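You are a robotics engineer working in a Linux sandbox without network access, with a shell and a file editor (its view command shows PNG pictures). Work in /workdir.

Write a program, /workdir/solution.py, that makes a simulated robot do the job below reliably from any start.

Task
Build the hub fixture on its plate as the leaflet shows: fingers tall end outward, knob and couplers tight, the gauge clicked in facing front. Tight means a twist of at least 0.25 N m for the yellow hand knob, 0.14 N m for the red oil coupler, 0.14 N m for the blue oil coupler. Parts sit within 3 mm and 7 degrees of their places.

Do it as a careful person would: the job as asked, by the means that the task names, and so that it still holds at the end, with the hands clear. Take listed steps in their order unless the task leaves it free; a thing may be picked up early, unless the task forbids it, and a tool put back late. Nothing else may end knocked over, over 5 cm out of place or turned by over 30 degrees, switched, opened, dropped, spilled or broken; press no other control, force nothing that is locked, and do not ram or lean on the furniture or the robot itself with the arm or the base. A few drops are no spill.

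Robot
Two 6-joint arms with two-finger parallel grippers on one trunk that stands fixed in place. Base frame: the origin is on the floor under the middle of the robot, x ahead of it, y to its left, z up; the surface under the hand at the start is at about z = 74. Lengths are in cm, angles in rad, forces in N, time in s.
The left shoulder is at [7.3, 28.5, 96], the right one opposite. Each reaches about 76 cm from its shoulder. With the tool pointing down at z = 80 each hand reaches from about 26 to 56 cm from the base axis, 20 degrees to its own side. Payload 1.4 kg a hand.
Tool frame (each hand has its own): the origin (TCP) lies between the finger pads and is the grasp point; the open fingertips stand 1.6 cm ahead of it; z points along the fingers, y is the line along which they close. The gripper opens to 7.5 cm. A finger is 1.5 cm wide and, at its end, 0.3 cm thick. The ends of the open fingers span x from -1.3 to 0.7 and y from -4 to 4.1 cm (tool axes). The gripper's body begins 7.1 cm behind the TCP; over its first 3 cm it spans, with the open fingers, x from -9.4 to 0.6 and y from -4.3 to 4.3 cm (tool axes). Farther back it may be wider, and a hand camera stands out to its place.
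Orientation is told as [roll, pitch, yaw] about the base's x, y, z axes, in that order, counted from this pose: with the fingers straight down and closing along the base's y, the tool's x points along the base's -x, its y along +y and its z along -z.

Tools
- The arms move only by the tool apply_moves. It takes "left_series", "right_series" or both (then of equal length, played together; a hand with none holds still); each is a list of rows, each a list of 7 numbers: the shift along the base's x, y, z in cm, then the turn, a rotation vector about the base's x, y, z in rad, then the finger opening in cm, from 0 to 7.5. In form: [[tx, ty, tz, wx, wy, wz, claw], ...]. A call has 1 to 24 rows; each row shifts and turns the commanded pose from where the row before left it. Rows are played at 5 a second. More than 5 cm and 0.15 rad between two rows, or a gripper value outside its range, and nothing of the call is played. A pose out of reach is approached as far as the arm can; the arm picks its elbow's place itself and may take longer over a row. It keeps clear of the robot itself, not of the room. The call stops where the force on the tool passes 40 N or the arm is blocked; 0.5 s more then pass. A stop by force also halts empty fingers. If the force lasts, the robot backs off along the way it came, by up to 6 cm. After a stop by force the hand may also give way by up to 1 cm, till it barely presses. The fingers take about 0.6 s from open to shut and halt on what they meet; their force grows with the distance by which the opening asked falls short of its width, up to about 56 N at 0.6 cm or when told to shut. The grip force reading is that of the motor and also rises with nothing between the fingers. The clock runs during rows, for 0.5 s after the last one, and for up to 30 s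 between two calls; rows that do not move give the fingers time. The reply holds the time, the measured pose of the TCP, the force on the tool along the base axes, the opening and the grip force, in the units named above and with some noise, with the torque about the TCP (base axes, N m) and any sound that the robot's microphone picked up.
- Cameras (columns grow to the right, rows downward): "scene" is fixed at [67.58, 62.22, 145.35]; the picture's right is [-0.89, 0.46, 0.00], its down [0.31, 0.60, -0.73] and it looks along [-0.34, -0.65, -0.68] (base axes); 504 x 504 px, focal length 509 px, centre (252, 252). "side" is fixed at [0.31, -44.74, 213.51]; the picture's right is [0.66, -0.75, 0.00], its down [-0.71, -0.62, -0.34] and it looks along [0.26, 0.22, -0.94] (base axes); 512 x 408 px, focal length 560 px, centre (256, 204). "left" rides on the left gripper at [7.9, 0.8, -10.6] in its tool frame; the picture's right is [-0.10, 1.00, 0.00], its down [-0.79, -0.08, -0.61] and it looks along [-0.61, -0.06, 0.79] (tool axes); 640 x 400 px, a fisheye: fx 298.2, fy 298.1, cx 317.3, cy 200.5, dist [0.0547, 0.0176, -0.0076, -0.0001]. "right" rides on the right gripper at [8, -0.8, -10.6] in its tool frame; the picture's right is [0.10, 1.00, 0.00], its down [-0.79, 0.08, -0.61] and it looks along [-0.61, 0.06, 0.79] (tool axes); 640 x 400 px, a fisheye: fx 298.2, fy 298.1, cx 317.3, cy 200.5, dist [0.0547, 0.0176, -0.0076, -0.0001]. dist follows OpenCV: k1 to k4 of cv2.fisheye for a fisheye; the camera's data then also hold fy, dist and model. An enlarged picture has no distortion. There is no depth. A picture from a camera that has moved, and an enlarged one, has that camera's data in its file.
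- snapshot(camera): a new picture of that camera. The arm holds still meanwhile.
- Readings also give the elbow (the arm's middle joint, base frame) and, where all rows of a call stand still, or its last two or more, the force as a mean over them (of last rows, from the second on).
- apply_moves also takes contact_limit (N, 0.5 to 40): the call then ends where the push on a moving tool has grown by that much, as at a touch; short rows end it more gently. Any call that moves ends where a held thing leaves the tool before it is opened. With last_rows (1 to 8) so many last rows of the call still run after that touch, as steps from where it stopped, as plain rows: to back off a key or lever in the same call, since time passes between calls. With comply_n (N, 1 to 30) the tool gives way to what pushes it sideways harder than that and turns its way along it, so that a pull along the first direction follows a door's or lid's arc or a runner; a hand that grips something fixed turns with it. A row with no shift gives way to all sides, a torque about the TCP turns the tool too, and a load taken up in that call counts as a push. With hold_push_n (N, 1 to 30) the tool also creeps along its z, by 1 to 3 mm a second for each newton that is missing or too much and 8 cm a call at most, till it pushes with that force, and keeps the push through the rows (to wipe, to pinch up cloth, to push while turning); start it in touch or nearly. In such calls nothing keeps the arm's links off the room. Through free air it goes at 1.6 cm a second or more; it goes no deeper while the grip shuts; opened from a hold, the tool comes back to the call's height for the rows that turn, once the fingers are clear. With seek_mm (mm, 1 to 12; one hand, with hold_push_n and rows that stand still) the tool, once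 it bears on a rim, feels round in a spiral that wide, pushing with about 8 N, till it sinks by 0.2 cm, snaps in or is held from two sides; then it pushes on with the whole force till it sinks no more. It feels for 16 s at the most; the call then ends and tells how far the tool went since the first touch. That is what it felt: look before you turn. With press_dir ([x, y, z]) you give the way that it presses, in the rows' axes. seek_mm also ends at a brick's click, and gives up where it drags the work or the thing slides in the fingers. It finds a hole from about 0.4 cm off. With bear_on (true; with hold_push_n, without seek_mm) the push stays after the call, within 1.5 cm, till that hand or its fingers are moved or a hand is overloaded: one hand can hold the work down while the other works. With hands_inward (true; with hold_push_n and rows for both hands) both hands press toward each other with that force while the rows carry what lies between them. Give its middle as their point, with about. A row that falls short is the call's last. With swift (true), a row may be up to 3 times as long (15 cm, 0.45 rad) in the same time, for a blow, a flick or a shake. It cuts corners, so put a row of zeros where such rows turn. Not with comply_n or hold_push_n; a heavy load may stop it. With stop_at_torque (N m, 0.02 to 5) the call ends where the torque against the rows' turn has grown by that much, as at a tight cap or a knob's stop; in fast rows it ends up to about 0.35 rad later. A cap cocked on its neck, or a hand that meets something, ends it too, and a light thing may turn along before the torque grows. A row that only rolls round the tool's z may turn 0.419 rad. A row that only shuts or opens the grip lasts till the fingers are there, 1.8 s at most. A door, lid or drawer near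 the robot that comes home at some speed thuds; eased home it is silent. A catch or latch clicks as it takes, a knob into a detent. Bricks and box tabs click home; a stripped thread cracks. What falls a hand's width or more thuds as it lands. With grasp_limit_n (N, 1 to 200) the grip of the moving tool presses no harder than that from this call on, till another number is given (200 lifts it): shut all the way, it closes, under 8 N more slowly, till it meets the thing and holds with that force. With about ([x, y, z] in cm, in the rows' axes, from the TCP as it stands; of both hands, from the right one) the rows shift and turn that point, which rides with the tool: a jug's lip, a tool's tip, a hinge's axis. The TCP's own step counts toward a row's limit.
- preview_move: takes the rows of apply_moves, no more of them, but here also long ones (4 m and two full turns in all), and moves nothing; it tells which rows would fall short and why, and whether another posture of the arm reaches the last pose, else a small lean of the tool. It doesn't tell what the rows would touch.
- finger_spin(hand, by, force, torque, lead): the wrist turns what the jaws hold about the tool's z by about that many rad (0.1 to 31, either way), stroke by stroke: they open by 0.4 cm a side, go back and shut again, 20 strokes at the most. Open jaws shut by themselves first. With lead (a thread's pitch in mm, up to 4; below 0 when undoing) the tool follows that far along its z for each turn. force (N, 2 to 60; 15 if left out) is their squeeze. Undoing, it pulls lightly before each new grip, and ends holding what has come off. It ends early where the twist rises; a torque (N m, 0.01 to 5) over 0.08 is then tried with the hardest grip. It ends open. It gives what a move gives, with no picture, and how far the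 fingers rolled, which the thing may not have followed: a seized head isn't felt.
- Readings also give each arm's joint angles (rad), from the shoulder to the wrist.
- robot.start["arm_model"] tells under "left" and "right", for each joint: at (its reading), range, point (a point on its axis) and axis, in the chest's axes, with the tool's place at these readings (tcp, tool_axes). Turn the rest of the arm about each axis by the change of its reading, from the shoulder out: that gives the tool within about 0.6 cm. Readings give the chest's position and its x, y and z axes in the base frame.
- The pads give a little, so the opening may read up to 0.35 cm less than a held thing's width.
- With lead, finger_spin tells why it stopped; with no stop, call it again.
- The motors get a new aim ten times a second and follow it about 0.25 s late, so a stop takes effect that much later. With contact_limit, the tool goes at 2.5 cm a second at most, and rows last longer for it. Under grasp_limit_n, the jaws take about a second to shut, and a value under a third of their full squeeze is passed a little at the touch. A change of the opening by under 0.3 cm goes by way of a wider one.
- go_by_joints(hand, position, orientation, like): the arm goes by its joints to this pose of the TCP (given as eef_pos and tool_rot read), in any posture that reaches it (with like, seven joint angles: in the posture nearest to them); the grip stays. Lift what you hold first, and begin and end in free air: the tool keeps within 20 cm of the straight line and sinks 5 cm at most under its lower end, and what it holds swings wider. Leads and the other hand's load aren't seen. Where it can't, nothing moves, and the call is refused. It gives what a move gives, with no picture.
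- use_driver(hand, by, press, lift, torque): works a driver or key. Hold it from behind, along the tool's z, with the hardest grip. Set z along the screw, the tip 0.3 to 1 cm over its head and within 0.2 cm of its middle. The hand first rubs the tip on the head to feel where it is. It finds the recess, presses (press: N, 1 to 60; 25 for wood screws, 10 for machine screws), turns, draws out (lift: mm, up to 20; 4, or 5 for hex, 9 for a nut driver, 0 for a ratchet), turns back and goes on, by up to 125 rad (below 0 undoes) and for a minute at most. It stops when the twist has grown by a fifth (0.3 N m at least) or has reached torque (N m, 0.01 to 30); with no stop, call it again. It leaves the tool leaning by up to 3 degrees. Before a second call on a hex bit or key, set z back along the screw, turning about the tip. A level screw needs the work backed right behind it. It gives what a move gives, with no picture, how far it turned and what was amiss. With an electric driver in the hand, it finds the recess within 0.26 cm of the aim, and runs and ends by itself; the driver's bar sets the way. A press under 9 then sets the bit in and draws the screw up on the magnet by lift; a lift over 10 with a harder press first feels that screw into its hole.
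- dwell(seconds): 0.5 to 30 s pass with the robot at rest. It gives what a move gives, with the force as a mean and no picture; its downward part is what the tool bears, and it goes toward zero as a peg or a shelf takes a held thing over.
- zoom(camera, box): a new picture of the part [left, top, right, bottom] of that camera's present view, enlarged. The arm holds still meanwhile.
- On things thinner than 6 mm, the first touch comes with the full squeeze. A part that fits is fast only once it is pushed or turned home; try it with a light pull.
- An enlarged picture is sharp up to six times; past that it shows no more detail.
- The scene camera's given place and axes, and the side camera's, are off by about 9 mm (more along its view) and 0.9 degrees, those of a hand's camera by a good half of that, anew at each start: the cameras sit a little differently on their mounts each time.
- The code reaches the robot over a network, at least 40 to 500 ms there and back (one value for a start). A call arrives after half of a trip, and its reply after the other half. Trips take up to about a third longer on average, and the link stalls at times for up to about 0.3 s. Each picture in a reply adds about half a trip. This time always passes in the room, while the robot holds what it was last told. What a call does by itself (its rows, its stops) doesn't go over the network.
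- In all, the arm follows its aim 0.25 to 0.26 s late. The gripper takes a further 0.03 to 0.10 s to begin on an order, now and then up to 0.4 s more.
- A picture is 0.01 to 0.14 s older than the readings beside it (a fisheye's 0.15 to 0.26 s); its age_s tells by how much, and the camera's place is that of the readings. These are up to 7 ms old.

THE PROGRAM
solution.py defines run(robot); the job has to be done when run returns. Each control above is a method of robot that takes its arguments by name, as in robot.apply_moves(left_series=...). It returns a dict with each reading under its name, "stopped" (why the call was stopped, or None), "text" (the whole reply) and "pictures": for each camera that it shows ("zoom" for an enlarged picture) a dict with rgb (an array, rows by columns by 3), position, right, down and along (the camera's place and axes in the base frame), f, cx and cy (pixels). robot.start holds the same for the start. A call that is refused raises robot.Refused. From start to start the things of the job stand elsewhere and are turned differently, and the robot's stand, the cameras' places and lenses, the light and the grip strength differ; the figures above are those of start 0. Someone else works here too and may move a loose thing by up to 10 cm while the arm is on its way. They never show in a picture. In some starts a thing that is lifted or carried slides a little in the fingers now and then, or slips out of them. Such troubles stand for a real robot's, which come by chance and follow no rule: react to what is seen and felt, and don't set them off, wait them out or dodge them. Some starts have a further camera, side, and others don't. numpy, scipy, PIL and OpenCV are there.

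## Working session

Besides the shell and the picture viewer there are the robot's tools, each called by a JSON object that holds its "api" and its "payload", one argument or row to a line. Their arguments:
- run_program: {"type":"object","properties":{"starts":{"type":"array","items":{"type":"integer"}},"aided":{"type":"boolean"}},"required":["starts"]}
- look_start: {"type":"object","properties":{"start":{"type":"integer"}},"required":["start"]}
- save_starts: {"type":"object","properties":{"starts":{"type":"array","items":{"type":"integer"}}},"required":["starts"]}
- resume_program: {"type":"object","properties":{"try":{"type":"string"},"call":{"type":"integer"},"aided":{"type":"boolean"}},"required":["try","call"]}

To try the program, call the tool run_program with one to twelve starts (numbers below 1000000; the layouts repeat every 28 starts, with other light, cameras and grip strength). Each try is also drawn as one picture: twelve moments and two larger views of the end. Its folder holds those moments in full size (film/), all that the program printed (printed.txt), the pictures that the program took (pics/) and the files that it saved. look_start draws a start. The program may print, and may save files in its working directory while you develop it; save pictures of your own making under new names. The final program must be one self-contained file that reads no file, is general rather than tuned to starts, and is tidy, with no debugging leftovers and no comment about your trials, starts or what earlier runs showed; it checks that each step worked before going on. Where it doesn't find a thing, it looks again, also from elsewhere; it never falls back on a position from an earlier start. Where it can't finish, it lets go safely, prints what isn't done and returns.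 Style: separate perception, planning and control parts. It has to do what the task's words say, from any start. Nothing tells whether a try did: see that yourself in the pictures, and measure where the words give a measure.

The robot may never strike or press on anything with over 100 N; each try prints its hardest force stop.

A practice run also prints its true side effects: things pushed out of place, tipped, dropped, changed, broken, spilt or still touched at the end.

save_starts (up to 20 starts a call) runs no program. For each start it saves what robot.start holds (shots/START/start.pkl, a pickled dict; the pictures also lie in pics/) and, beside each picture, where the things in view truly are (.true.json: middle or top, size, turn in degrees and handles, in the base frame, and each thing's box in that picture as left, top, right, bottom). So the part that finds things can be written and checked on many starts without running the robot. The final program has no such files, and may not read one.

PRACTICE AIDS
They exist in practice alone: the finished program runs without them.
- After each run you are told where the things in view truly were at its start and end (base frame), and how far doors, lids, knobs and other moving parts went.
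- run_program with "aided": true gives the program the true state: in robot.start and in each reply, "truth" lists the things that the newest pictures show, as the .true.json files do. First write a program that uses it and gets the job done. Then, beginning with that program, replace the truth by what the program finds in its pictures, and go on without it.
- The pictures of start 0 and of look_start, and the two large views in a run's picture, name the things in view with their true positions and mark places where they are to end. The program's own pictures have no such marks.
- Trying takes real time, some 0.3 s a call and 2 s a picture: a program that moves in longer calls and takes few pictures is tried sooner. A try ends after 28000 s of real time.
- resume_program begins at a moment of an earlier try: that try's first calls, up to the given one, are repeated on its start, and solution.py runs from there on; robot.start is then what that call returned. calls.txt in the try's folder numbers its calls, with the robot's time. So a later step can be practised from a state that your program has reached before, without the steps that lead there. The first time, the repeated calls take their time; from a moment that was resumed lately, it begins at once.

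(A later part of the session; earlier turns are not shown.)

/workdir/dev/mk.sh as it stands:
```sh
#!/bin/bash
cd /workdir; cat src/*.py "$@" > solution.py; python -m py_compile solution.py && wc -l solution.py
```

View /workdir/w/a.png

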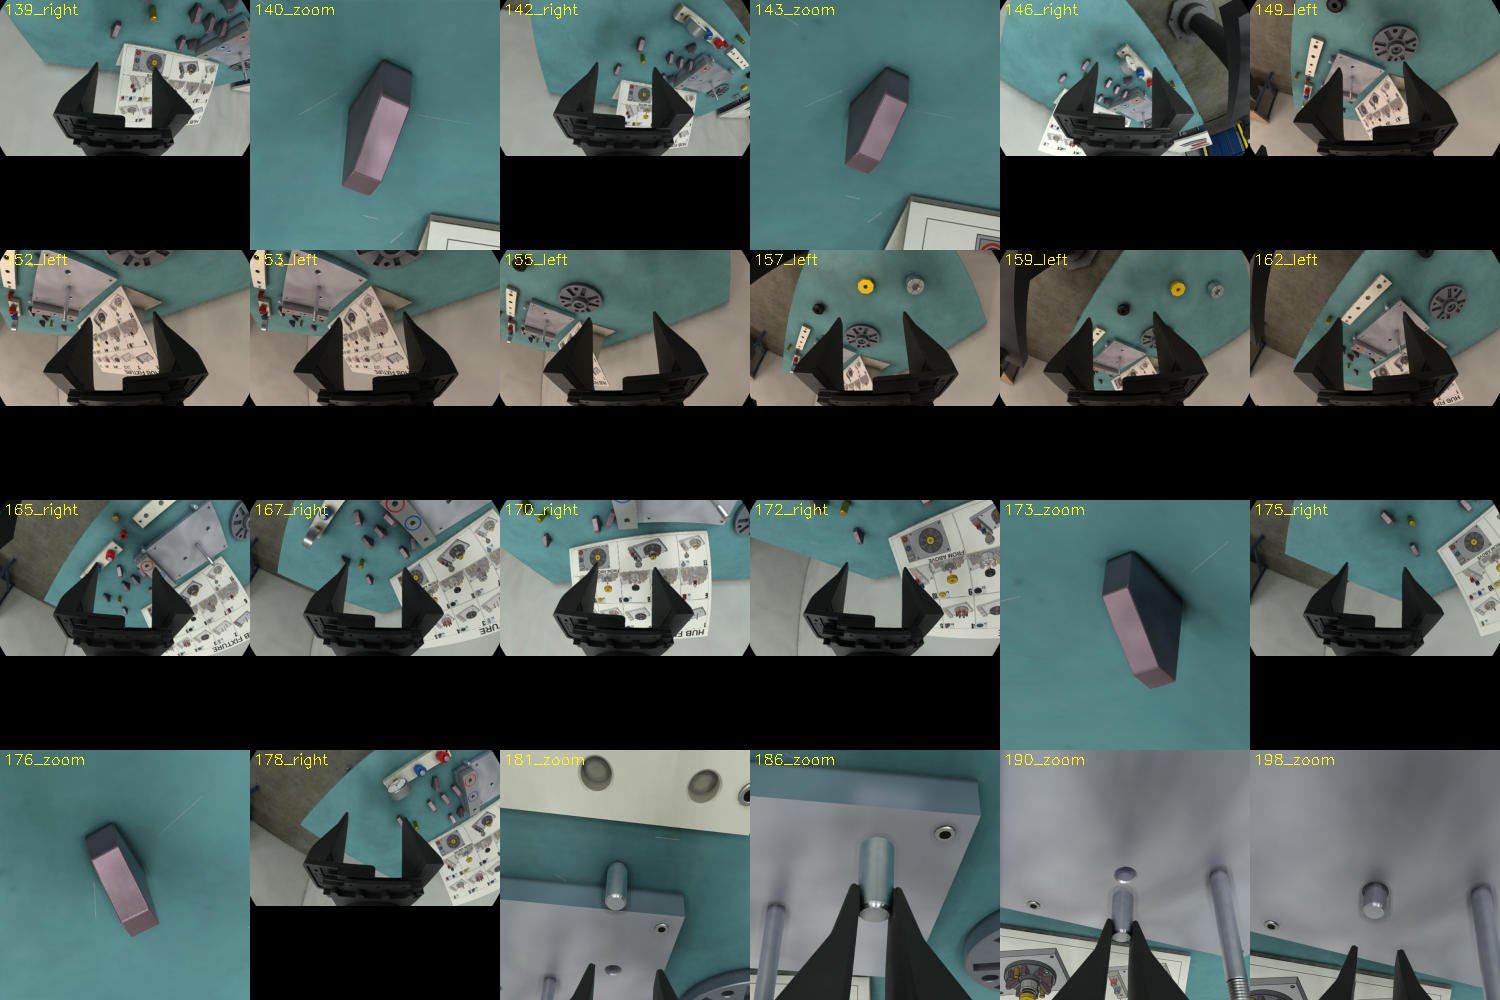

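```bash
cd /workdir && ls && sed -n 95,150p src/h_grasps.py && cat dev/replay.py && cat runs/061_start205/printed.txt | head -50
```

```text
__pycache__
dev
pics
runs
shots
solution.py
src
start0
w
        if seat and not self.screwed and kind not in (BODY, GAUGE):
            self.variants += [(shifted(variant, EARLY * UP), 0.7) for variant, _ in self.variants]
        if kind is FINGER and seat:
            self.variants += [(frame @ pose(max(EARLY, 0.045 * abs(roll)) * UP, about_x(roll * DEG)),
                               0.6 + 0.25 * abs(roll)) for roll in (-3, 3, -6, 6, -9, 9, -12, 12, -15, 15)]
        elif kind is FINGER and part and stands(frame):
            self.variants = [(frame @ pose(0.01 * abs(roll) * UP, about_z(yaw * DEG) @ about_x(roll * DEG)),
                              0.07 * abs(yaw) + 0.2 * abs(roll))
                             for yaw, roll in itertools.product((0, -10, 10, -20, 20), (0, -6, 6))]
        if bold and part and stands(frame) and kind.widths[0] < 2:
            pivot = 0.75 * kind.height * UP
            self.variants += [(variant @ turned(pose(0.01 * abs(roll) * UP), about_x(roll * DEG), pivot),
                               cost + 0.1 * abs(roll)) for variant, cost in self.variants if cost < 1
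                              for roll in (-12, 12, -22, 22)]

    def way(self, tool):
        """The hand's way off the site for each cm of height: out from under the stand, within the pads' plane."""
        out = np.array([np.clip(STAND_EDGE + self.kind.radius + 4 - self.frame[0, 3], 0, 6) / self.rise, 0, 0])
        return UP + (out - (out @ tool[:3, 1]) * tool[:3, 1]) * (1, 1, 0)

    def hold(self, arm, grip, limit=np.inf):
        """The best way for this arm to stand here with this grip, if there is one that costs less than the limit."""
        ranked, best, width = [], None, self.kind.widths[grip.across]
        points, wanted = hand_skin(round(width + 0.5))
        for frame, cost in self.variants:
            tool = frame @ grip.tool
            tilt = math.acos(min(1.0, -tool[2, 2]))
            cost += grip.cost + self.care * (0.8 * tilt + 3 * max(0, tilt - 0.6))
            cost += self.part.distrust(grip, tool) if self.part and cost < limit else 0
            if (tilt < (0.8 if self.screwed else 1.16) and cost < limit
                    and (points @ tool[2, :3] - wanted).min() + tool[2, 3] > TABLE_Z - 0.1):
                ranked.append((cost + posture_cost(arm.linkage, tool), frame, tool))
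        for cost, frame, tool in sorted(ranked, key=lambda entry: entry[0]):
            if cost >= limit:
                break
            cost += 0.3 * posture_cost(arm.linkage, shifted(tool, self.rise * self.way(tool)), 0.0)
            cost += self.turning_cost(arm.linkage, tool, width) if self.screwed else 0
            for spare in (1.8, 1.1, 0.6) if self.part else (0.7,):
                opening = min(OPEN, width + spare)
                room = self.room(arm.linkage, tool, opening) if cost < limit else -1
                if room > -self.leeway and not self.part:
                    room = posture_room(self.scene, arm.linkage, arm.linkage.joints(tool), width, skip=self.skip,
                                        enough=room)
                total = cost + 4 * (0.25 - room) + bool(self.part) * 0.7 * (1.8 - spare)
                if room > -self.leeway and total < limit:
                    best, limit = Hold(arm, grip, self, frame, opening, total), total
                if room >= 0.25:
                    break
        return best

    def turning_cost(self, linkage, tool, width):
        """How ill it suits the arm to swing to and fro about the part's axis."""
        cost = 0
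        for angle in (-30 * DEG, 30 * DEG):
            swung = turned(tool, about_z(angle), self.frame[:3, 3])
            cost += 0.4 * posture_cost(linkage, swung)
# replay.py run start: feed a clean run's saved pictures to the debug build (motions are taken as ideal)
exec(open('/workdir/dev/lib.py').read())
run,start=sys.argv[1:3]
os.makedirs(f'/workdir/runs/r{run}',exist_ok=True);os.chdir(f'/workdir/runs/r{run}');open('log.txt','w')
pics=sorted([f[:-4] for f in glob.glob(f'/workdir/runs/{run}/pics/*.png') if '/000_' not in f],key=lambda f:int(os.path.basename(f).split('_')[0]))
class Fake:
    Refused=KeyError
    def __init__(s):
        s.start=pickle.load(open(f'/workdir/shots/{start}/start.pkl','rb'));s.r={k:v for k,v in s.start.items() if k!='pictures'};s.r['stopped']=None;s.i=0
    def apply_moves(s,**k):
        for side in('left','right'):
            if side+'_series' in k:
                t=told_tool(s.r,side)
                for row in k[side+'_series']: t=pose(t[:3,3]+row[:3],turn(row[3:6])@t[:3,:3])
                s.r[side+'_eef_pos']=t[:3,3];s.r[side+'_tool_rot']=Rotation.from_matrix(t[:3,:3]@TOOL_DOWN.T).as_euler('xyz');s.r[side+'_finger_gap']=row[6]
        return dict(s.r)
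    def pic(s,name):
        f=pics[s.i];s.i+=1
        while name!='zoom' and pics[s.i].endswith(name) and int(os.path.basename(pics[s.i]).split('_')[0])==int(os.path.basename(f).split('_')[0])+1: f=pics[s.i];s.i+=1
        if not f.endswith(name): print('diverged at',f,'wanted',name);raise SystemExit
        log('  pic',os.path.basename(f));return dict(pictures={name:load_pic(f)})
    def snapshot(s,camera): return s.pic(camera)
    def zoom(s,camera,box): return s.pic('zoom')
def look(self,point=None,width=10.0):
    view=self._shoot(point,width)
    self.joints=self.linkage.told_joints(view.given@inverse(self.linkage.told_mount))
    self.table_hues=table_hues(view,self.table_hues)
    view.linkage,view.joints,view.gap,view.table_hues=self.linkage,self.joints,self.gap,self.table_hues
    view.locate()
    if point is not None and view.scale_at(point)>DETAIL: view.shrink(DETAIL/view.scale_at(point))
    return view
Arm.look=look
Spy.robot=Fake();b=Builder(Spy())
try: b.survey()
finally:
    print('next picture',pics[Spy.robot.i]);print([(p.kind.name,p.middle.round(1).tolist(),round(lean_of(p.frame)/DEG)) for p in b.scene.parts]);checkpoint(b)
Traceback (most recent call last):
  File "solution.py", line 2896, in run
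    stage()
    ~~~~~^^
  File "solution.py", line 2876, in build
    self.step(kind)
    ~~~~~~~~~^^^^^^
  File "solution.py", line 2865, in step
    self.advance(kind)
    ~~~~~~~~~~~~^^^^^^
  File "solution.py", line 2843, in advance
    move = self.plan(kind)
  File "solution.py", line 2804, in plan
    move = plan_move(self.arms, self.due(kind), Site(scene, kind, seat, seat=True, bold=bold), bold)
  File "solution.py", line 1772, in plan_move
    takes = source.holds(arms)
  File "solution.py", line 1657, in holds
    hold = self.hold(arm, grip, limit)
  File "solution.py", line 1618, in hold
    tilt = math.acos(min(1.0, -tool[2, 2]))
ValueError: math domain error
```

{"api": "save_starts", "payload": {
  "starts": [205]
}}

```text
shots/205: start.pkl, pics/000_scene.true.json, pics/000_right.true.json, pics/000_left.true.json, pics/000_side.true.json
```

```bash
cd /workdir && dev/mk.sh dev/hooks.py >/dev/null 2>&1; timeout 500 python dev/replay.py 061_start205 205 2>&1 | tail -8; grep -v '^  pic' runs/r061_start205/log.txt | cut -c1-220 | head -150; python -c "
import json
for t in json.load(open('shots/205/pics/000_scene.true.json')): print(t)" | cut -c1-220
```

```text
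next picture /workdir/runs/061_start205/pics/181_zoom
[('red coupler', [42.8, -30.5, 77.4], 0), ('blue coupler', [42.8, -36.6, 77.4], 0), ('gauge', [42.8, -42.7, 78.7], 0), ('knob', [51.1, 27.1, 74.9], 0), ('body', [62.6, 8.6, 75.6], 0), ('dowel', [47.9, -5.9, 75.4], 0), ('collet', [60.4, 35.3, 75.7], 0), ('cone', [43.3, 11.6, 75.2], 0), ('pin', [37.0, -21.6, 75.9], 0), ('spring', [41.7, -24.1, 75.1], 0), ('finger', [54.7, -29.0, 75.7], 0), ('finger', [49.2, -34.0, 75.7], 0), ('pin', [59.6, -45.7, 75.9], 0), ('finger', [55.7, -33.4, 75.7], 0), ('finger', [55.2, -48.9, 75.7], 0), ('finger', [64.5, -29.6, 75.7], 0), ('finger', [55.6, -38.0, 75.7], 0), ('finger', [65.6, -33.2, 75.7], 0), ('dowel', [67.0, -51.0, 74.3], 50)]
[2]   pic 004_zoom
[3]   pic 005_right
[5]   pic 007_right
[7]   pic 010_right
[9]   pic 013_right
[11]   pic 016_right
[13]   pic 018_right
[15]   pic 020_right
[17]   pic 023_right
[19]   pic 026_right
[22]   pic 030_zoom
[23]   pic 031_left
[25]   pic 034_left
[27]   pic 037_left
[29]   pic 040_left
[31]   pic 042_left
[33]   pic 044_left
[35]   pic 048_left
[37]   pic 050_left
[39]   pic 053_left
[40] leaflet 0.80453634 [ 14.5 -14. ] 6.00
[41]   pic 056_left
[42]   pic 057_zoom
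[43]   pic 058_zoom
[44] holes [1.365, -1.2, -1.2, 1.035]
[44]   pic 059_zoom
[46]   pic 061_left
[47]   pic 062_zoom
[48] examine dowel 0 0.00 0.00 None guess [62.735  1.853 74.6  ] [-1. -0. -0.]
[49]   pic 065_left
[50]   pic 066_zoom
[52]   pic 068_left
[53]   pic 069_zoom
[55]   pic 071_left
[57]   pic 074_left
[58]   pic 075_zoom
[59]   pic 076_zoom
[62]   pic 080_right
[63]   pic 081_zoom
[64]   pic 082_zoom
[66]   pic 084_right
[67]   pic 085_zoom
[68]   pic 086_zoom
[69]   pic 087_zoom
[70]   pic 088_zoom
[71]   pic 089_zoom
[72]   pic 090_zoom
[73]   pic 092_zoom
[75]   pic 094_zoom
[77]   pic 097_zoom
[79]   pic 099_zoom
[80] examine dowel 3 0.56 0.39 (array([ 67.016, -50.955,  74.277]), array([-0.727,  0.254,  0.637]), 'settled', True) guess [ 64.797 -49.568  75.4  ] [0. 0. 1.]
[81]   pic 102_right
[82]   pic 103_zoom
[84]   pic 105_right
[85]   pic 106_zoom
[87]   pic 108_right
[88]   pic 109_zoom
[90]   pic 112_right
[93]   pic 116_left
[95]   pic 118_left
[97]   pic 120_left
[99]   pic 123_left
[101]   pic 125_left
[103]   pic 127_left
[106]   pic 131_right
[108]   pic 133_right
[109]   pic 134_zoom
[111]   pic 137_right
[113]   pic 139_right
[114]   pic 140_zoom
[116]   pic 142_right
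[117]   pic 143_zoom
[119]   pic 146_right
[122]   pic 149_left
[124]   pic 153_left
[126]   pic 155_left
[128]   pic 157_left
[130]   pic 159_left
[132]   pic 162_left
[135]   pic 165_right
[137]   pic 167_right
[139]   pic 170_right
[141]   pic 172_right
[142]   pic 173_zoom
[144]   pic 175_right
[145]   pic 176_zoom
[147]   pic 178_right
[148] missing ['finger']
[148] checkpoint  cpu 13.29 MB 171 15:02:45
time_s
things
```

```bash
cd /workdir && cat src/k_job.py
```

```text
# =============================================================================
# The job
# =============================================================================

BENCH_SPOTS = [(-2, 20), (12, 8), (10, 33), (-4, 40), (-18, 30), (-16, 8),
               (-16, -14), (-3, -25), (12, -17), (12, -38), (-3, -44), (-18, -38)]


class Workshop:
    """Both arms and the scene: moving about, looking and calibrating."""

    def __init__(self, robot):
        self.arms = [Arm(robot, "right"), Arm(robot, "left")]
        self.scene, self.sightings, self.views, self.busy = Scene(), [], [], None
        self.working, self.inspected = False, []

    def travel(self, arm, goal, load=None, skip=()):
        """Take an arm through free air, with the other one out of the way."""
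        if self.busy not in (None, arm):
            self.park(self.busy)
        self.busy = arm
        for _ in range(3):
            gap = max(arm.gap, arm.opening)
            arm.follow(plan_route(self.scene, arm.linkage, arm.joints, goal, gap, load, skip))
            if np.abs(arm.joints - goal).max() < 0.06:
                return
        raise Trouble(f"the {arm.side} arm does not get where it should")

    def park(self, arm):
        self.busy = None
        self.travel(arm, PARKED)
        self.busy = None

    def visit(self, arm, joints):
        """Take an arm to a viewpoint, if there is one; gives whether it has got there."""
        if joints is None:
            return False
        try:
            self.travel(arm, joints)
        except Trouble as trouble:
            print(trouble)
            log("!!", trouble)  #D
            return False
        return True

    def note_plate(self, view, fit):
        if fit.support > 0.55 and fit.count > 200:
            self.sightings.append(Sighting(view.linkage, view.joints, inverse(view.frame) @ fit.frame, fit.information))
            plate = self.scene.plate if "plate" in self.scene.fixed else upright(
                *fit.frame[:2, 3], TABLE_Z + PLATE_THICKNESS, yaw_of(fit.frame))
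            self.scene.set_plate(calibrate([arm.linkage for arm in self.arms], self.sightings, plate, 2))
            return True
        return False

    def sight_plate(self, arm):
        view = arm.look()
        self.views.append(view)
        fit = Fit(None)
        if "plate" in self.scene.fixed:
            fit = fit_shape(view, PLATE, self.scene.plate, [1] * 3 + [0.03] * 3, (16, 8, 4, 3))
        if fit.support < 0.7:
            fit = max(fit, find_plate(view), key=lambda fit: fit.support * fit.count)
        view.forget()
        note(view, "plate", [(PLATE, fit.frame)], fit.support, fit.count)  #D
        return self.note_plate(view, fit)

    def first_sight(self, arm):
        """Look round from high above the table until the plate shows, and measure the camera's mount."""
        linkage, seen = arm.linkage, False
        for attempt, (y, x) in enumerate(itertools.product((-8, -22, 2, -34), (40, 33))):
            if "plate" in self.scene.fixed:
                joints = plan_view(self.scene, linkage, carry(self.scene.plate, (0, -4, 0.5)), 36, 60 * DEG,
                                   0.2 * attempt * (-1) ** attempt)
            else:
                joints = linkage.joints(tool_pose((x, y, 99), 0.3 * linkage.mirror, 0.25))
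            if self.visit(arm, joints):
                if not linkage.mount_information.any():
                    measure_mount(arm.look(carry(arm.tool, (0, 0, -0.5)), 14), arm.tool)
                seen = self.sight_plate(arm) or seen
                if seen and linkage.mount_information.any():
                    return
        raise Trouble(f"the {arm.side} camera does not find the plate")

    def set_up(self, arm):
        """Calibrate an arm by views of the plate from all round."""
        self.first_sight(arm)
        for distance, elevation, swing in ((32, 65, 0), (27, 75, 50), (30, 80, 105), (26, 50, 30), (25, 80, 0),
                                           (26, 50, -30), (27, 75, -50), (30, 80, -105)):
            if self.visit(arm, plan_view(self.scene, arm.linkage, carry(self.scene.plate, (0, -4, 0.5)),
                                         distance, elevation * DEG, swing * DEG)):
                self.sight_plate(arm)

    def missing(self):
        return [kind for kind, count in COUNTS.items() if sum(part.kind is kind for part in self.scene.parts) < count]

    def scan(self, arm, reach=40):
        """Zoom in on whatever this camera shows that is not known yet, and take in the parts among it."""
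        scene, view, doubtful = self.scene, arm.look(), []
        for pixel, kinds in strange_patches(view, scene, self.missing(), reach):
            kinds = [kind for kind in kinds if kind in self.missing()]
            point = view.on_level(pixel, scene.level_at(view, pixel) + 1.5)
            if not kinds or self.dismissed(point):
                continue
            close = arm.look(point, max(9, 3.6 * max(kind.radius for kind in kinds)))
            match = identify(close, scene, close.project(point), kinds)
            note(close, "scan", [(match.kind.shape, match.seen)] if match.kind else [], match.kind and match.kind.name, match.score)  #D
            if match.score > SURE and stands(match.frame) and not self.working:
                scene.admit(match)
            elif match.score > (0.35 if self.working else SURE - 0.06):
                doubtful.append(match)
        self.inspect(arm, doubtful)

    def comb(self, swing):
        """Go over the plate piece by piece for parts that are too much like it in colour to stand out."""
        scene, arm, target = self.scene, self.busy, carry(self.scene.plate, (0, -4, 0.5))
        kinds, matches = [kind for kind in self.missing() if kind.colour in ("steel", "black")], []
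        if kinds and self.visit(arm, plan_view(scene, arm.linkage, target, 28, 80 * DEG, swing, skip=scene.parts)):
            for x, y in itertools.product(np.linspace(-6.3, 6.3, 4), np.linspace(-14.5, 6.5, 6)):
                point = carry(scene.plate, (x, y, 1.5))
                close = arm.look(point, 8 + 2 * max(kind.radius for kind in kinds))
                matches.append(identify(close, scene, close.project(point), kinds, radius=3.0))
                match = matches[-1]; note(close, "comb", [(match.kind.shape, match.seen)] if match.kind else [], match.kind and match.kind.name, match.score)  #D
            self.inspect(arm, [match for match in sorted(matches, key=by_score)[-4:] if match.score > 0.3])

    def dismissed(self, point):
        return sum(np.linalg.norm((point - spot)[:2]) < 2.5 for spot in self.inspected) > 1

    def inspect(self, arm, matches):
        """Take in those of the seeming parts that a look from several sides bears out."""
        for match in sorted(matches, key=by_score, reverse=True):
            point = carry(match.frame, match.kind.middle)
            if (match.kind in self.missing() and not self.dismissed(point)
                    and all(np.linalg.norm(part.middle - point) > 1.2 for part in self.scene.parts)):
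                self.inspected.append(point)
                match = self.examine(arm, match.kind, match.frame)
                if credible(match):
                    self.scene.admit(match, perched=True)

    def examine(self, arm, kind, guess, skip=()):
        """How a part that may have tumbled rests near a guessed pose, as seen from above and from two sides."""
        scene, point, views = self.scene, carry(guess, kind.middle), []
        for swing, elevation in ((0, 80), (50, 55), (-50, 55)):
            if self.visit(arm, plan_view(scene, arm.linkage, point + 0.7 * UP, 21, elevation * DEG, swing * DEG,
                                         skip=[scene.fixed["plate"], *skip])):
                views.append(arm.look(point, max(12, 3.6 * kind.radius)))
        match = match_tumbled(views, scene, kind, guess, skip) if views else NO_MATCH
        for view in views: note(view, "examine", [(kind.shape, match.seen), (kind.shape, None), (None, guess)][:2], kind.name, match.score, match.support)  #D
        log("examine", kind.name, len(views), match.score, match.support, match.kind and (carry(match.seen, kind.middle), match.seen[2, :3], "settled", match.frame is not match.seen), "guess", point, guess[2, :3])  #D
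        return match

    def go_above(self, arm, point, skip=()):
        """Take the arm's camera close above a point, if it can get there."""
        skip = [self.scene.fixed["plate"], *skip]
        self.visit(arm, plan_view(self.scene, arm.linkage, point, 22, 75 * DEG, 0.0, skip=skip))

    def sweep(self, spots, swing=0.0, elevation=85 * DEG):
        """Look down at spots of the bench, given in the plate's axes, while parts are missing."""
        for x, y in spots:
            target = carry(self.scene.plate, (x, y, 0.5))
            for arm in sorted(self.arms, key=lambda arm: np.linalg.norm(target - arm.linkage.shoulder)
                              - 8 * (arm is self.busy)) if self.missing() else ():
                heading = math.atan2(*(target - arm.linkage.shoulder)[1::-1])
                if self.visit(arm, plan_view(self.scene, arm.linkage, target, 30, elevation, swing - heading,
                                             skip=self.scene.things([self.scene.fixed["stand"]]))):
                    self.scan(arm)
                    break

    def survey(self):
        right, left = self.arms
        scene = self.scene
        self.park(left)
        self.set_up(right)
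        self.set_up(left)
        for view in self.views:
            view.locate()
        leaflet = find_leaflet(self.views, scene)
        if leaflet is not None:
            scene.fixed["leaflet"] = Thing(LEAFLET, leaflet)
        self.views = []
        for kind in (RED_COUPLER, BLUE_COUPLER, GAUGE):
            scene.parts.append(Thing(kind.shape, scene.rack_seat(kind.name), kind))
        self.search()
        self.working = True

    def search(self, near=None):
        """Look for the parts that are missing: first round a point, then all over the bench, from side after side."""
        self.inspected = []
        if near is not None:
            x, y = carry(inverse(self.scene.plate), near)[:2]
            self.sweep([(x, y), (x - 7, y + 9), (x + 7, y + 9), (x + 7, y - 9), (x - 7, y - 9)])
        for swing, elevation in ((0, 85), (50, 70), (-50, 70)):
            self.sweep(BENCH_SPOTS, swing * DEG, elevation * DEG)
            if self.working:
                self.comb(swing * DEG)
        log("missing", [kind.name for kind in self.missing()])  #D
```

```bash
cd /workdir && cat src/e_scene.py; cat src/n_run.py
```

```text
# =============================================================================
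# The scene as far as it is known
# =============================================================================

class Thing:
    """A shape at its place in the room.

    A part also has a kind and a history: whether it has just been confirmed from above, the grips that have failed
    on it, the tool poses that did not get round it, and the spots where it was put down.
    """

    def __init__(self, shape, frame, kind=None):
        self.shape, self.kind, self.fitted, self.confirmed = shape, kind, False, False
        self.failed, self.blocked, self.landings = [], [], []
        self.move(frame)

    def distrust(self, grip, tool):
        """What it costs to try again something like that which has failed."""
        return (0.8 * sum(np.abs(failed - grip.tool).max() < 0.3 for failed in self.failed)
                + 1.0 * sum(abs(blocked[:3, 1] @ tool[:3, 1]) > 0.85 and np.linalg.norm((blocked - tool)[:3, 3]) < 4
                            for blocked in self.blocked))

    def move(self, frame):
        corners = carry(frame, self.shape.corners)
        self.frame, self.back, self.low, self.high = frame, inverse(frame), corners.min(axis=0), corners.max(axis=0)

    @property
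    def middle(self):
        return (self.low + self.high) / 2


class Scene:
    def __init__(self):
        self.fixed, self.parts = {"stand": Thing(STAND, np.eye(4))}, []

    @property
    def plate(self):
        return self.fixed["plate"].frame

    def set_plate(self, frame):
        """Put the plate at this pose, and the things around it where they belong on the bench."""
        self.fixed["plate"] = Thing(PLATE, frame)
        for name, (shape, x, y) in BENCH_PLAN.items():
            self.fixed[name] = Thing(shape, frame @ pose((x, y, -PLATE_THICKNESS)))

    def things(self, skip=()):
        return [thing for thing in [*self.fixed.values(), *self.parts] if thing not in skip]

    def assembly(self, frame):
        """The plate and the fitted parts as one shape in this frame, and the things that do not belong to it."""
        shape, members = Shape(1.0), [self.fixed["plate"]] + [part for part in self.parts if part.fitted]
        for member in members:
            shape.add(member.shape, inverse(frame) @ member.frame)
        return shape, self.outlines(members + [self.fixed["stand"]])

    def grown(self, last):
        """The fixed things, and the fixture as it will be when the last part of this kind is due."""
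        scene, kinds = Scene(), list(SEATS)
        scene.fixed = self.fixed
        scene.parts = [Thing(kind.shape, seat) for kind in kinds[:kinds.index(last) + 1]
                       for seat in self.plate @ SEATS[kind]][:-1]
        return scene

    def open_seats(self, kind):
        taken = [part.frame[:3, 3] for part in self.parts if part.kind is kind and part.fitted]
        return [seat for seat in self.plate @ SEATS[kind]
                if all(np.linalg.norm(seat[:3, 3] - place) > 1 for place in taken)]

    def seat_below(self, kind, frame):
        """The open seat over which a part in this pose stands, if there is one."""
        return next((seat for seat in self.open_seats(kind) if np.linalg.norm((seat - frame)[:2, 3]) < 1.5), None)

    def level_at(self, view, pixel):
        """The height of the flat surface on which a part rests that shows at this pixel."""
        others = [part for part in self.parts if part.kind is not BODY or not part.fitted]
        others += [self.fixed["stand"], self.fixed["leaflet"]]
        heights = np.array([PLATE_THICKNESS + MANIFOLD_HEIGHT, PLATE_THICKNESS + DISC_HEIGHT, RACK_HEIGHT, 1.5])
        for level in TABLE_Z + heights:
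            below = view.on_level(pixel, level + 0.7) - 0.8 * UP
            if self.room(below[None], np.zeros(1), others) < 0:
                return level
        return TABLE_Z

    def spitted(self, frame):
        """How far a part in this pose must rise to come well off the stud; zero if it is not on it."""
        x, y, z = carry(inverse(self.plate), frame[:3, 3])
        return STUD_HEIGHT + 1.5 - z if math.hypot(x, y) < 1.5 else 0.0

    def rack_seat(self, name):
        return self.fixed["rack"].frame @ pose((0, RACK_SEATS[name], RACK_HEIGHT))

    def loose(self, kind):
        return [part for part in self.parts if part.kind is kind and not part.fitted]

    def room(self, points, wanted, skip=(), enough=2.0):
        """The least distance from the points to anything, less what each wants; at most enough."""
        columns, things = np.ascontiguousarray(points.T), self.things(skip)
        low, high = (columns - wanted).min(axis=1), (columns + wanted).max(axis=1)
        room = min(enough, low[2] - TABLE_Z)
        lows, highs = np.array([thing.low for thing in things]), np.array([thing.high for thing in things])
        for thing in itertools.compress(things, np.maximum(lows - high, low - highs).max(axis=1) < room):
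            near = outside_box(columns, thing.low, thing.high) < wanted + room
            if near.any():
                room = thing.shape.room(thing.back[:3, :3] @ columns[:, near] + thing.back[:3, 3:], wanted[near], room)
        return room

    def outlines(self, skip=()):
        return [(thing.shape, thing.frame) for thing in self.things(skip)]

    def on_table(self, points, margin):
        local = carry(inverse(self.plate), points)[..., :2]
        return ((local > TABLE_SPAN[0] + margin) & (local < TABLE_SPAN[1] - margin)).all(axis=-1)

    def screens(self, view, point, skip=(), width=3.0):
        """The things that may stand between a camera and what lies within width of a point."""
        eye = view.frame[:3, 3]
        line = np.linspace(point, eye, 25)
        return [(thing.shape, thing.frame) for thing in self.things([*skip, self.fixed["stand"]])
                if np.maximum(thing.low - line, line - thing.high).max(axis=1).min() < width]

    def admit(self, match, perched=False):
        """Take in a part unless something else is in its place.

        One that is perched on the fixture may have sunk into a hole or, if it has a bore, slid onto the stud.
        """
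        kind, frame = match.kind, match.frame
        core = carry(frame, kind.balance + 0.6 * (kind.skin - kind.balance))
        core = core[core[:, 2] >= np.percentile(core[:, 2], 70 if perched else 0)]
        if (self.room(core, np.zeros(len(core))) > 0
                or perched and self.spitted(frame) and self.spitted(self.plate @ SEATS[kind][0])):
            self.parts.append(Thing(kind.shape, frame, kind))
            self.parts[-1].confirmed = perched

    def hidden(self, eye, points, skip=(), margin=0.1):
        hidden = np.zeros(len(points), bool)
        for thing in self.things(skip):
            hidden |= thing.shape.hides(carry(thing.back, eye), carry(thing.back, points), margin)
        return hidden


PATIENCE = 6


class Builder(Fitter):
    """Goes through the leaflet's steps in their order."""

    def __init__(self, robot):
        super().__init__(robot)
        self.vetted = {}

    def due(self, kind):
        """The loose parts of a kind; if some have strayed onto the fixture, only those."""
        loose = self.scene.loose(kind)
        return [part for part in loose if np.linalg.norm((part.frame - self.scene.plate)[:2, 3]) < 8] or loose

    def plan(self, kind):
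        """The next move: one for a part of this kind, unless a later part must first be put within reach."""
        scene = self.scene
        for part in scene.parts:
            if (not part.fitted and part.kind is not kind and len(part.failed) + len(part.blocked) < 3
                    and np.linalg.norm(part.middle - self.vetted.get(part, 0)) > 1.5):
                move = plan_rescue(self.arms, scene, part)
                if move.take:
                    return move
                self.vetted[part] = part.middle
        for bold, seat in itertools.product((False, True), scene.open_seats(kind)):
            move = plan_move(self.arms, self.due(kind), Site(scene, kind, seat, seat=True, bold=bold), bold)
            if move.take:
                return move
        return NO_MOVE

    def unjam(self, kind):
        """No move is known for the parts that are due: look at one of them anew, or else draw one out."""
        for part in self.due(kind):
            if not part.confirmed:
                return self.reconsider(self.busy, part)
            free = stands(part.frame) and Site(self.scene, kind, part.frame, part=part, bold=True).holds(self.arms)
            if not free and self.draw_out(part):
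                return
        for part in self.scene.loose(kind):
            self.forget(part)
        raise Hopeless(f"no way is found to bring a {kind.name} to its place")

    def carry_out(self, move):
        """Take a part and leave it on the table or in its seat."""
        arm, part, leave = move.take.arm, move.take.site.part, move.leave
        log("== plan", part.kind.name, move.cost, arm.side, move.take.opening, "tilt", math.acos(min(1, -(move.leave.frame @ move.leave.grip.tool)[2, 2])) / DEG, move.take.grip.cost, "up", (move.leave.frame - move.leave.site.frame)[2, 3], "roll", lean_of(move.leave.frame) / DEG, "direct" if move.leave.site.seat else "relay", part.frame[:3, 3], lean_of(part.frame) / DEG)  #D
        if not self.take(move.take) or self.screw_on():
            return
        self.lift_off(move.take.site)
        if np.linalg.norm((self.load.grip.tool - leave.grip.tool)[:3], axis=0).max() > 0.3:
            leave.site.skip.append(part)
            leave = leave.site.hold(arm, self.load.grip) or leave
            log("  new leave", leave.cost, leave is move.leave)  #D
        if not leave.site.seat:
            self.set_down(leave)
        elif part.kind in TIGHT:
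            self.screw_in(leave)
        else:
            self.insert(leave)

    def advance(self, kind):
        """Make one move toward fitting the parts of this kind."""
        if not self.scene.loose(kind):
            self.search()
            if not self.scene.loose(kind):
                raise Hopeless(f"no {kind.name} is to be found")
        move = self.plan(kind)
        if not move.take:
            return self.unjam(kind)
        try:
            self.carry_out(move)
        except Trouble:
            move.take.site.part.failed.append(move.take.grip.tool)
            raise
        if kind is FINGER and not self.scene.open_seats(kind):
            self.review(kind)

    def step(self, kind):
        """Fit all parts of a kind, getting over troubles as long as there is hope."""
        troubled, setbacks = False, collections.Counter()
        for _ in range(18 + 4 * COUNTS[kind]):
            left = len(self.scene.open_seats(kind))
            try:
                if troubled:
                    self.recover()
                troubled = False
                if not self.scene.open_seats(kind) or setbacks[left] >= PATIENCE:
                    break
                checkpoint(self)  #D
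                self.advance(kind)
            except Trouble as trouble:
                print(f"{kind.name}: {trouble}")
                log("!!", trouble)  #D
                troubled = True
                setbacks[left] += trouble.gravity
        if self.scene.open_seats(kind):
            raise Trouble(f"giving up on the {kind.name}")

    def build(self):
        self.survey()
        for kind in SEATS:
            self.step(kind)

    def withdraw(self):
        """Leave nothing in the hands and take both arms away from the work."""
        if self.load:
            self.last_seen = None
            self.recover()
        for arm in sorted(self.arms, key=lambda arm: arm is not self.busy):
            self.park(arm)

    def undone(self):
        if "plate" not in self.scene.fixed:
            return [kind.name for kind in SEATS]
        return [f"{len(self.scene.open_seats(kind))} x {kind.name}" for kind in SEATS if self.scene.open_seats(kind)]


def run(robot):
    Spy.robot, robot = robot, Spy()  #D
    builder = Builder(robot)
    for stage in (builder.build, builder.withdraw):
        try:
            stage()
        except (Trouble, robot.Refused) as trouble:
            print(trouble)
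    undone = builder.undone()
    print("not done: " + ", ".join(undone) if undone else "the fixture is built")
```

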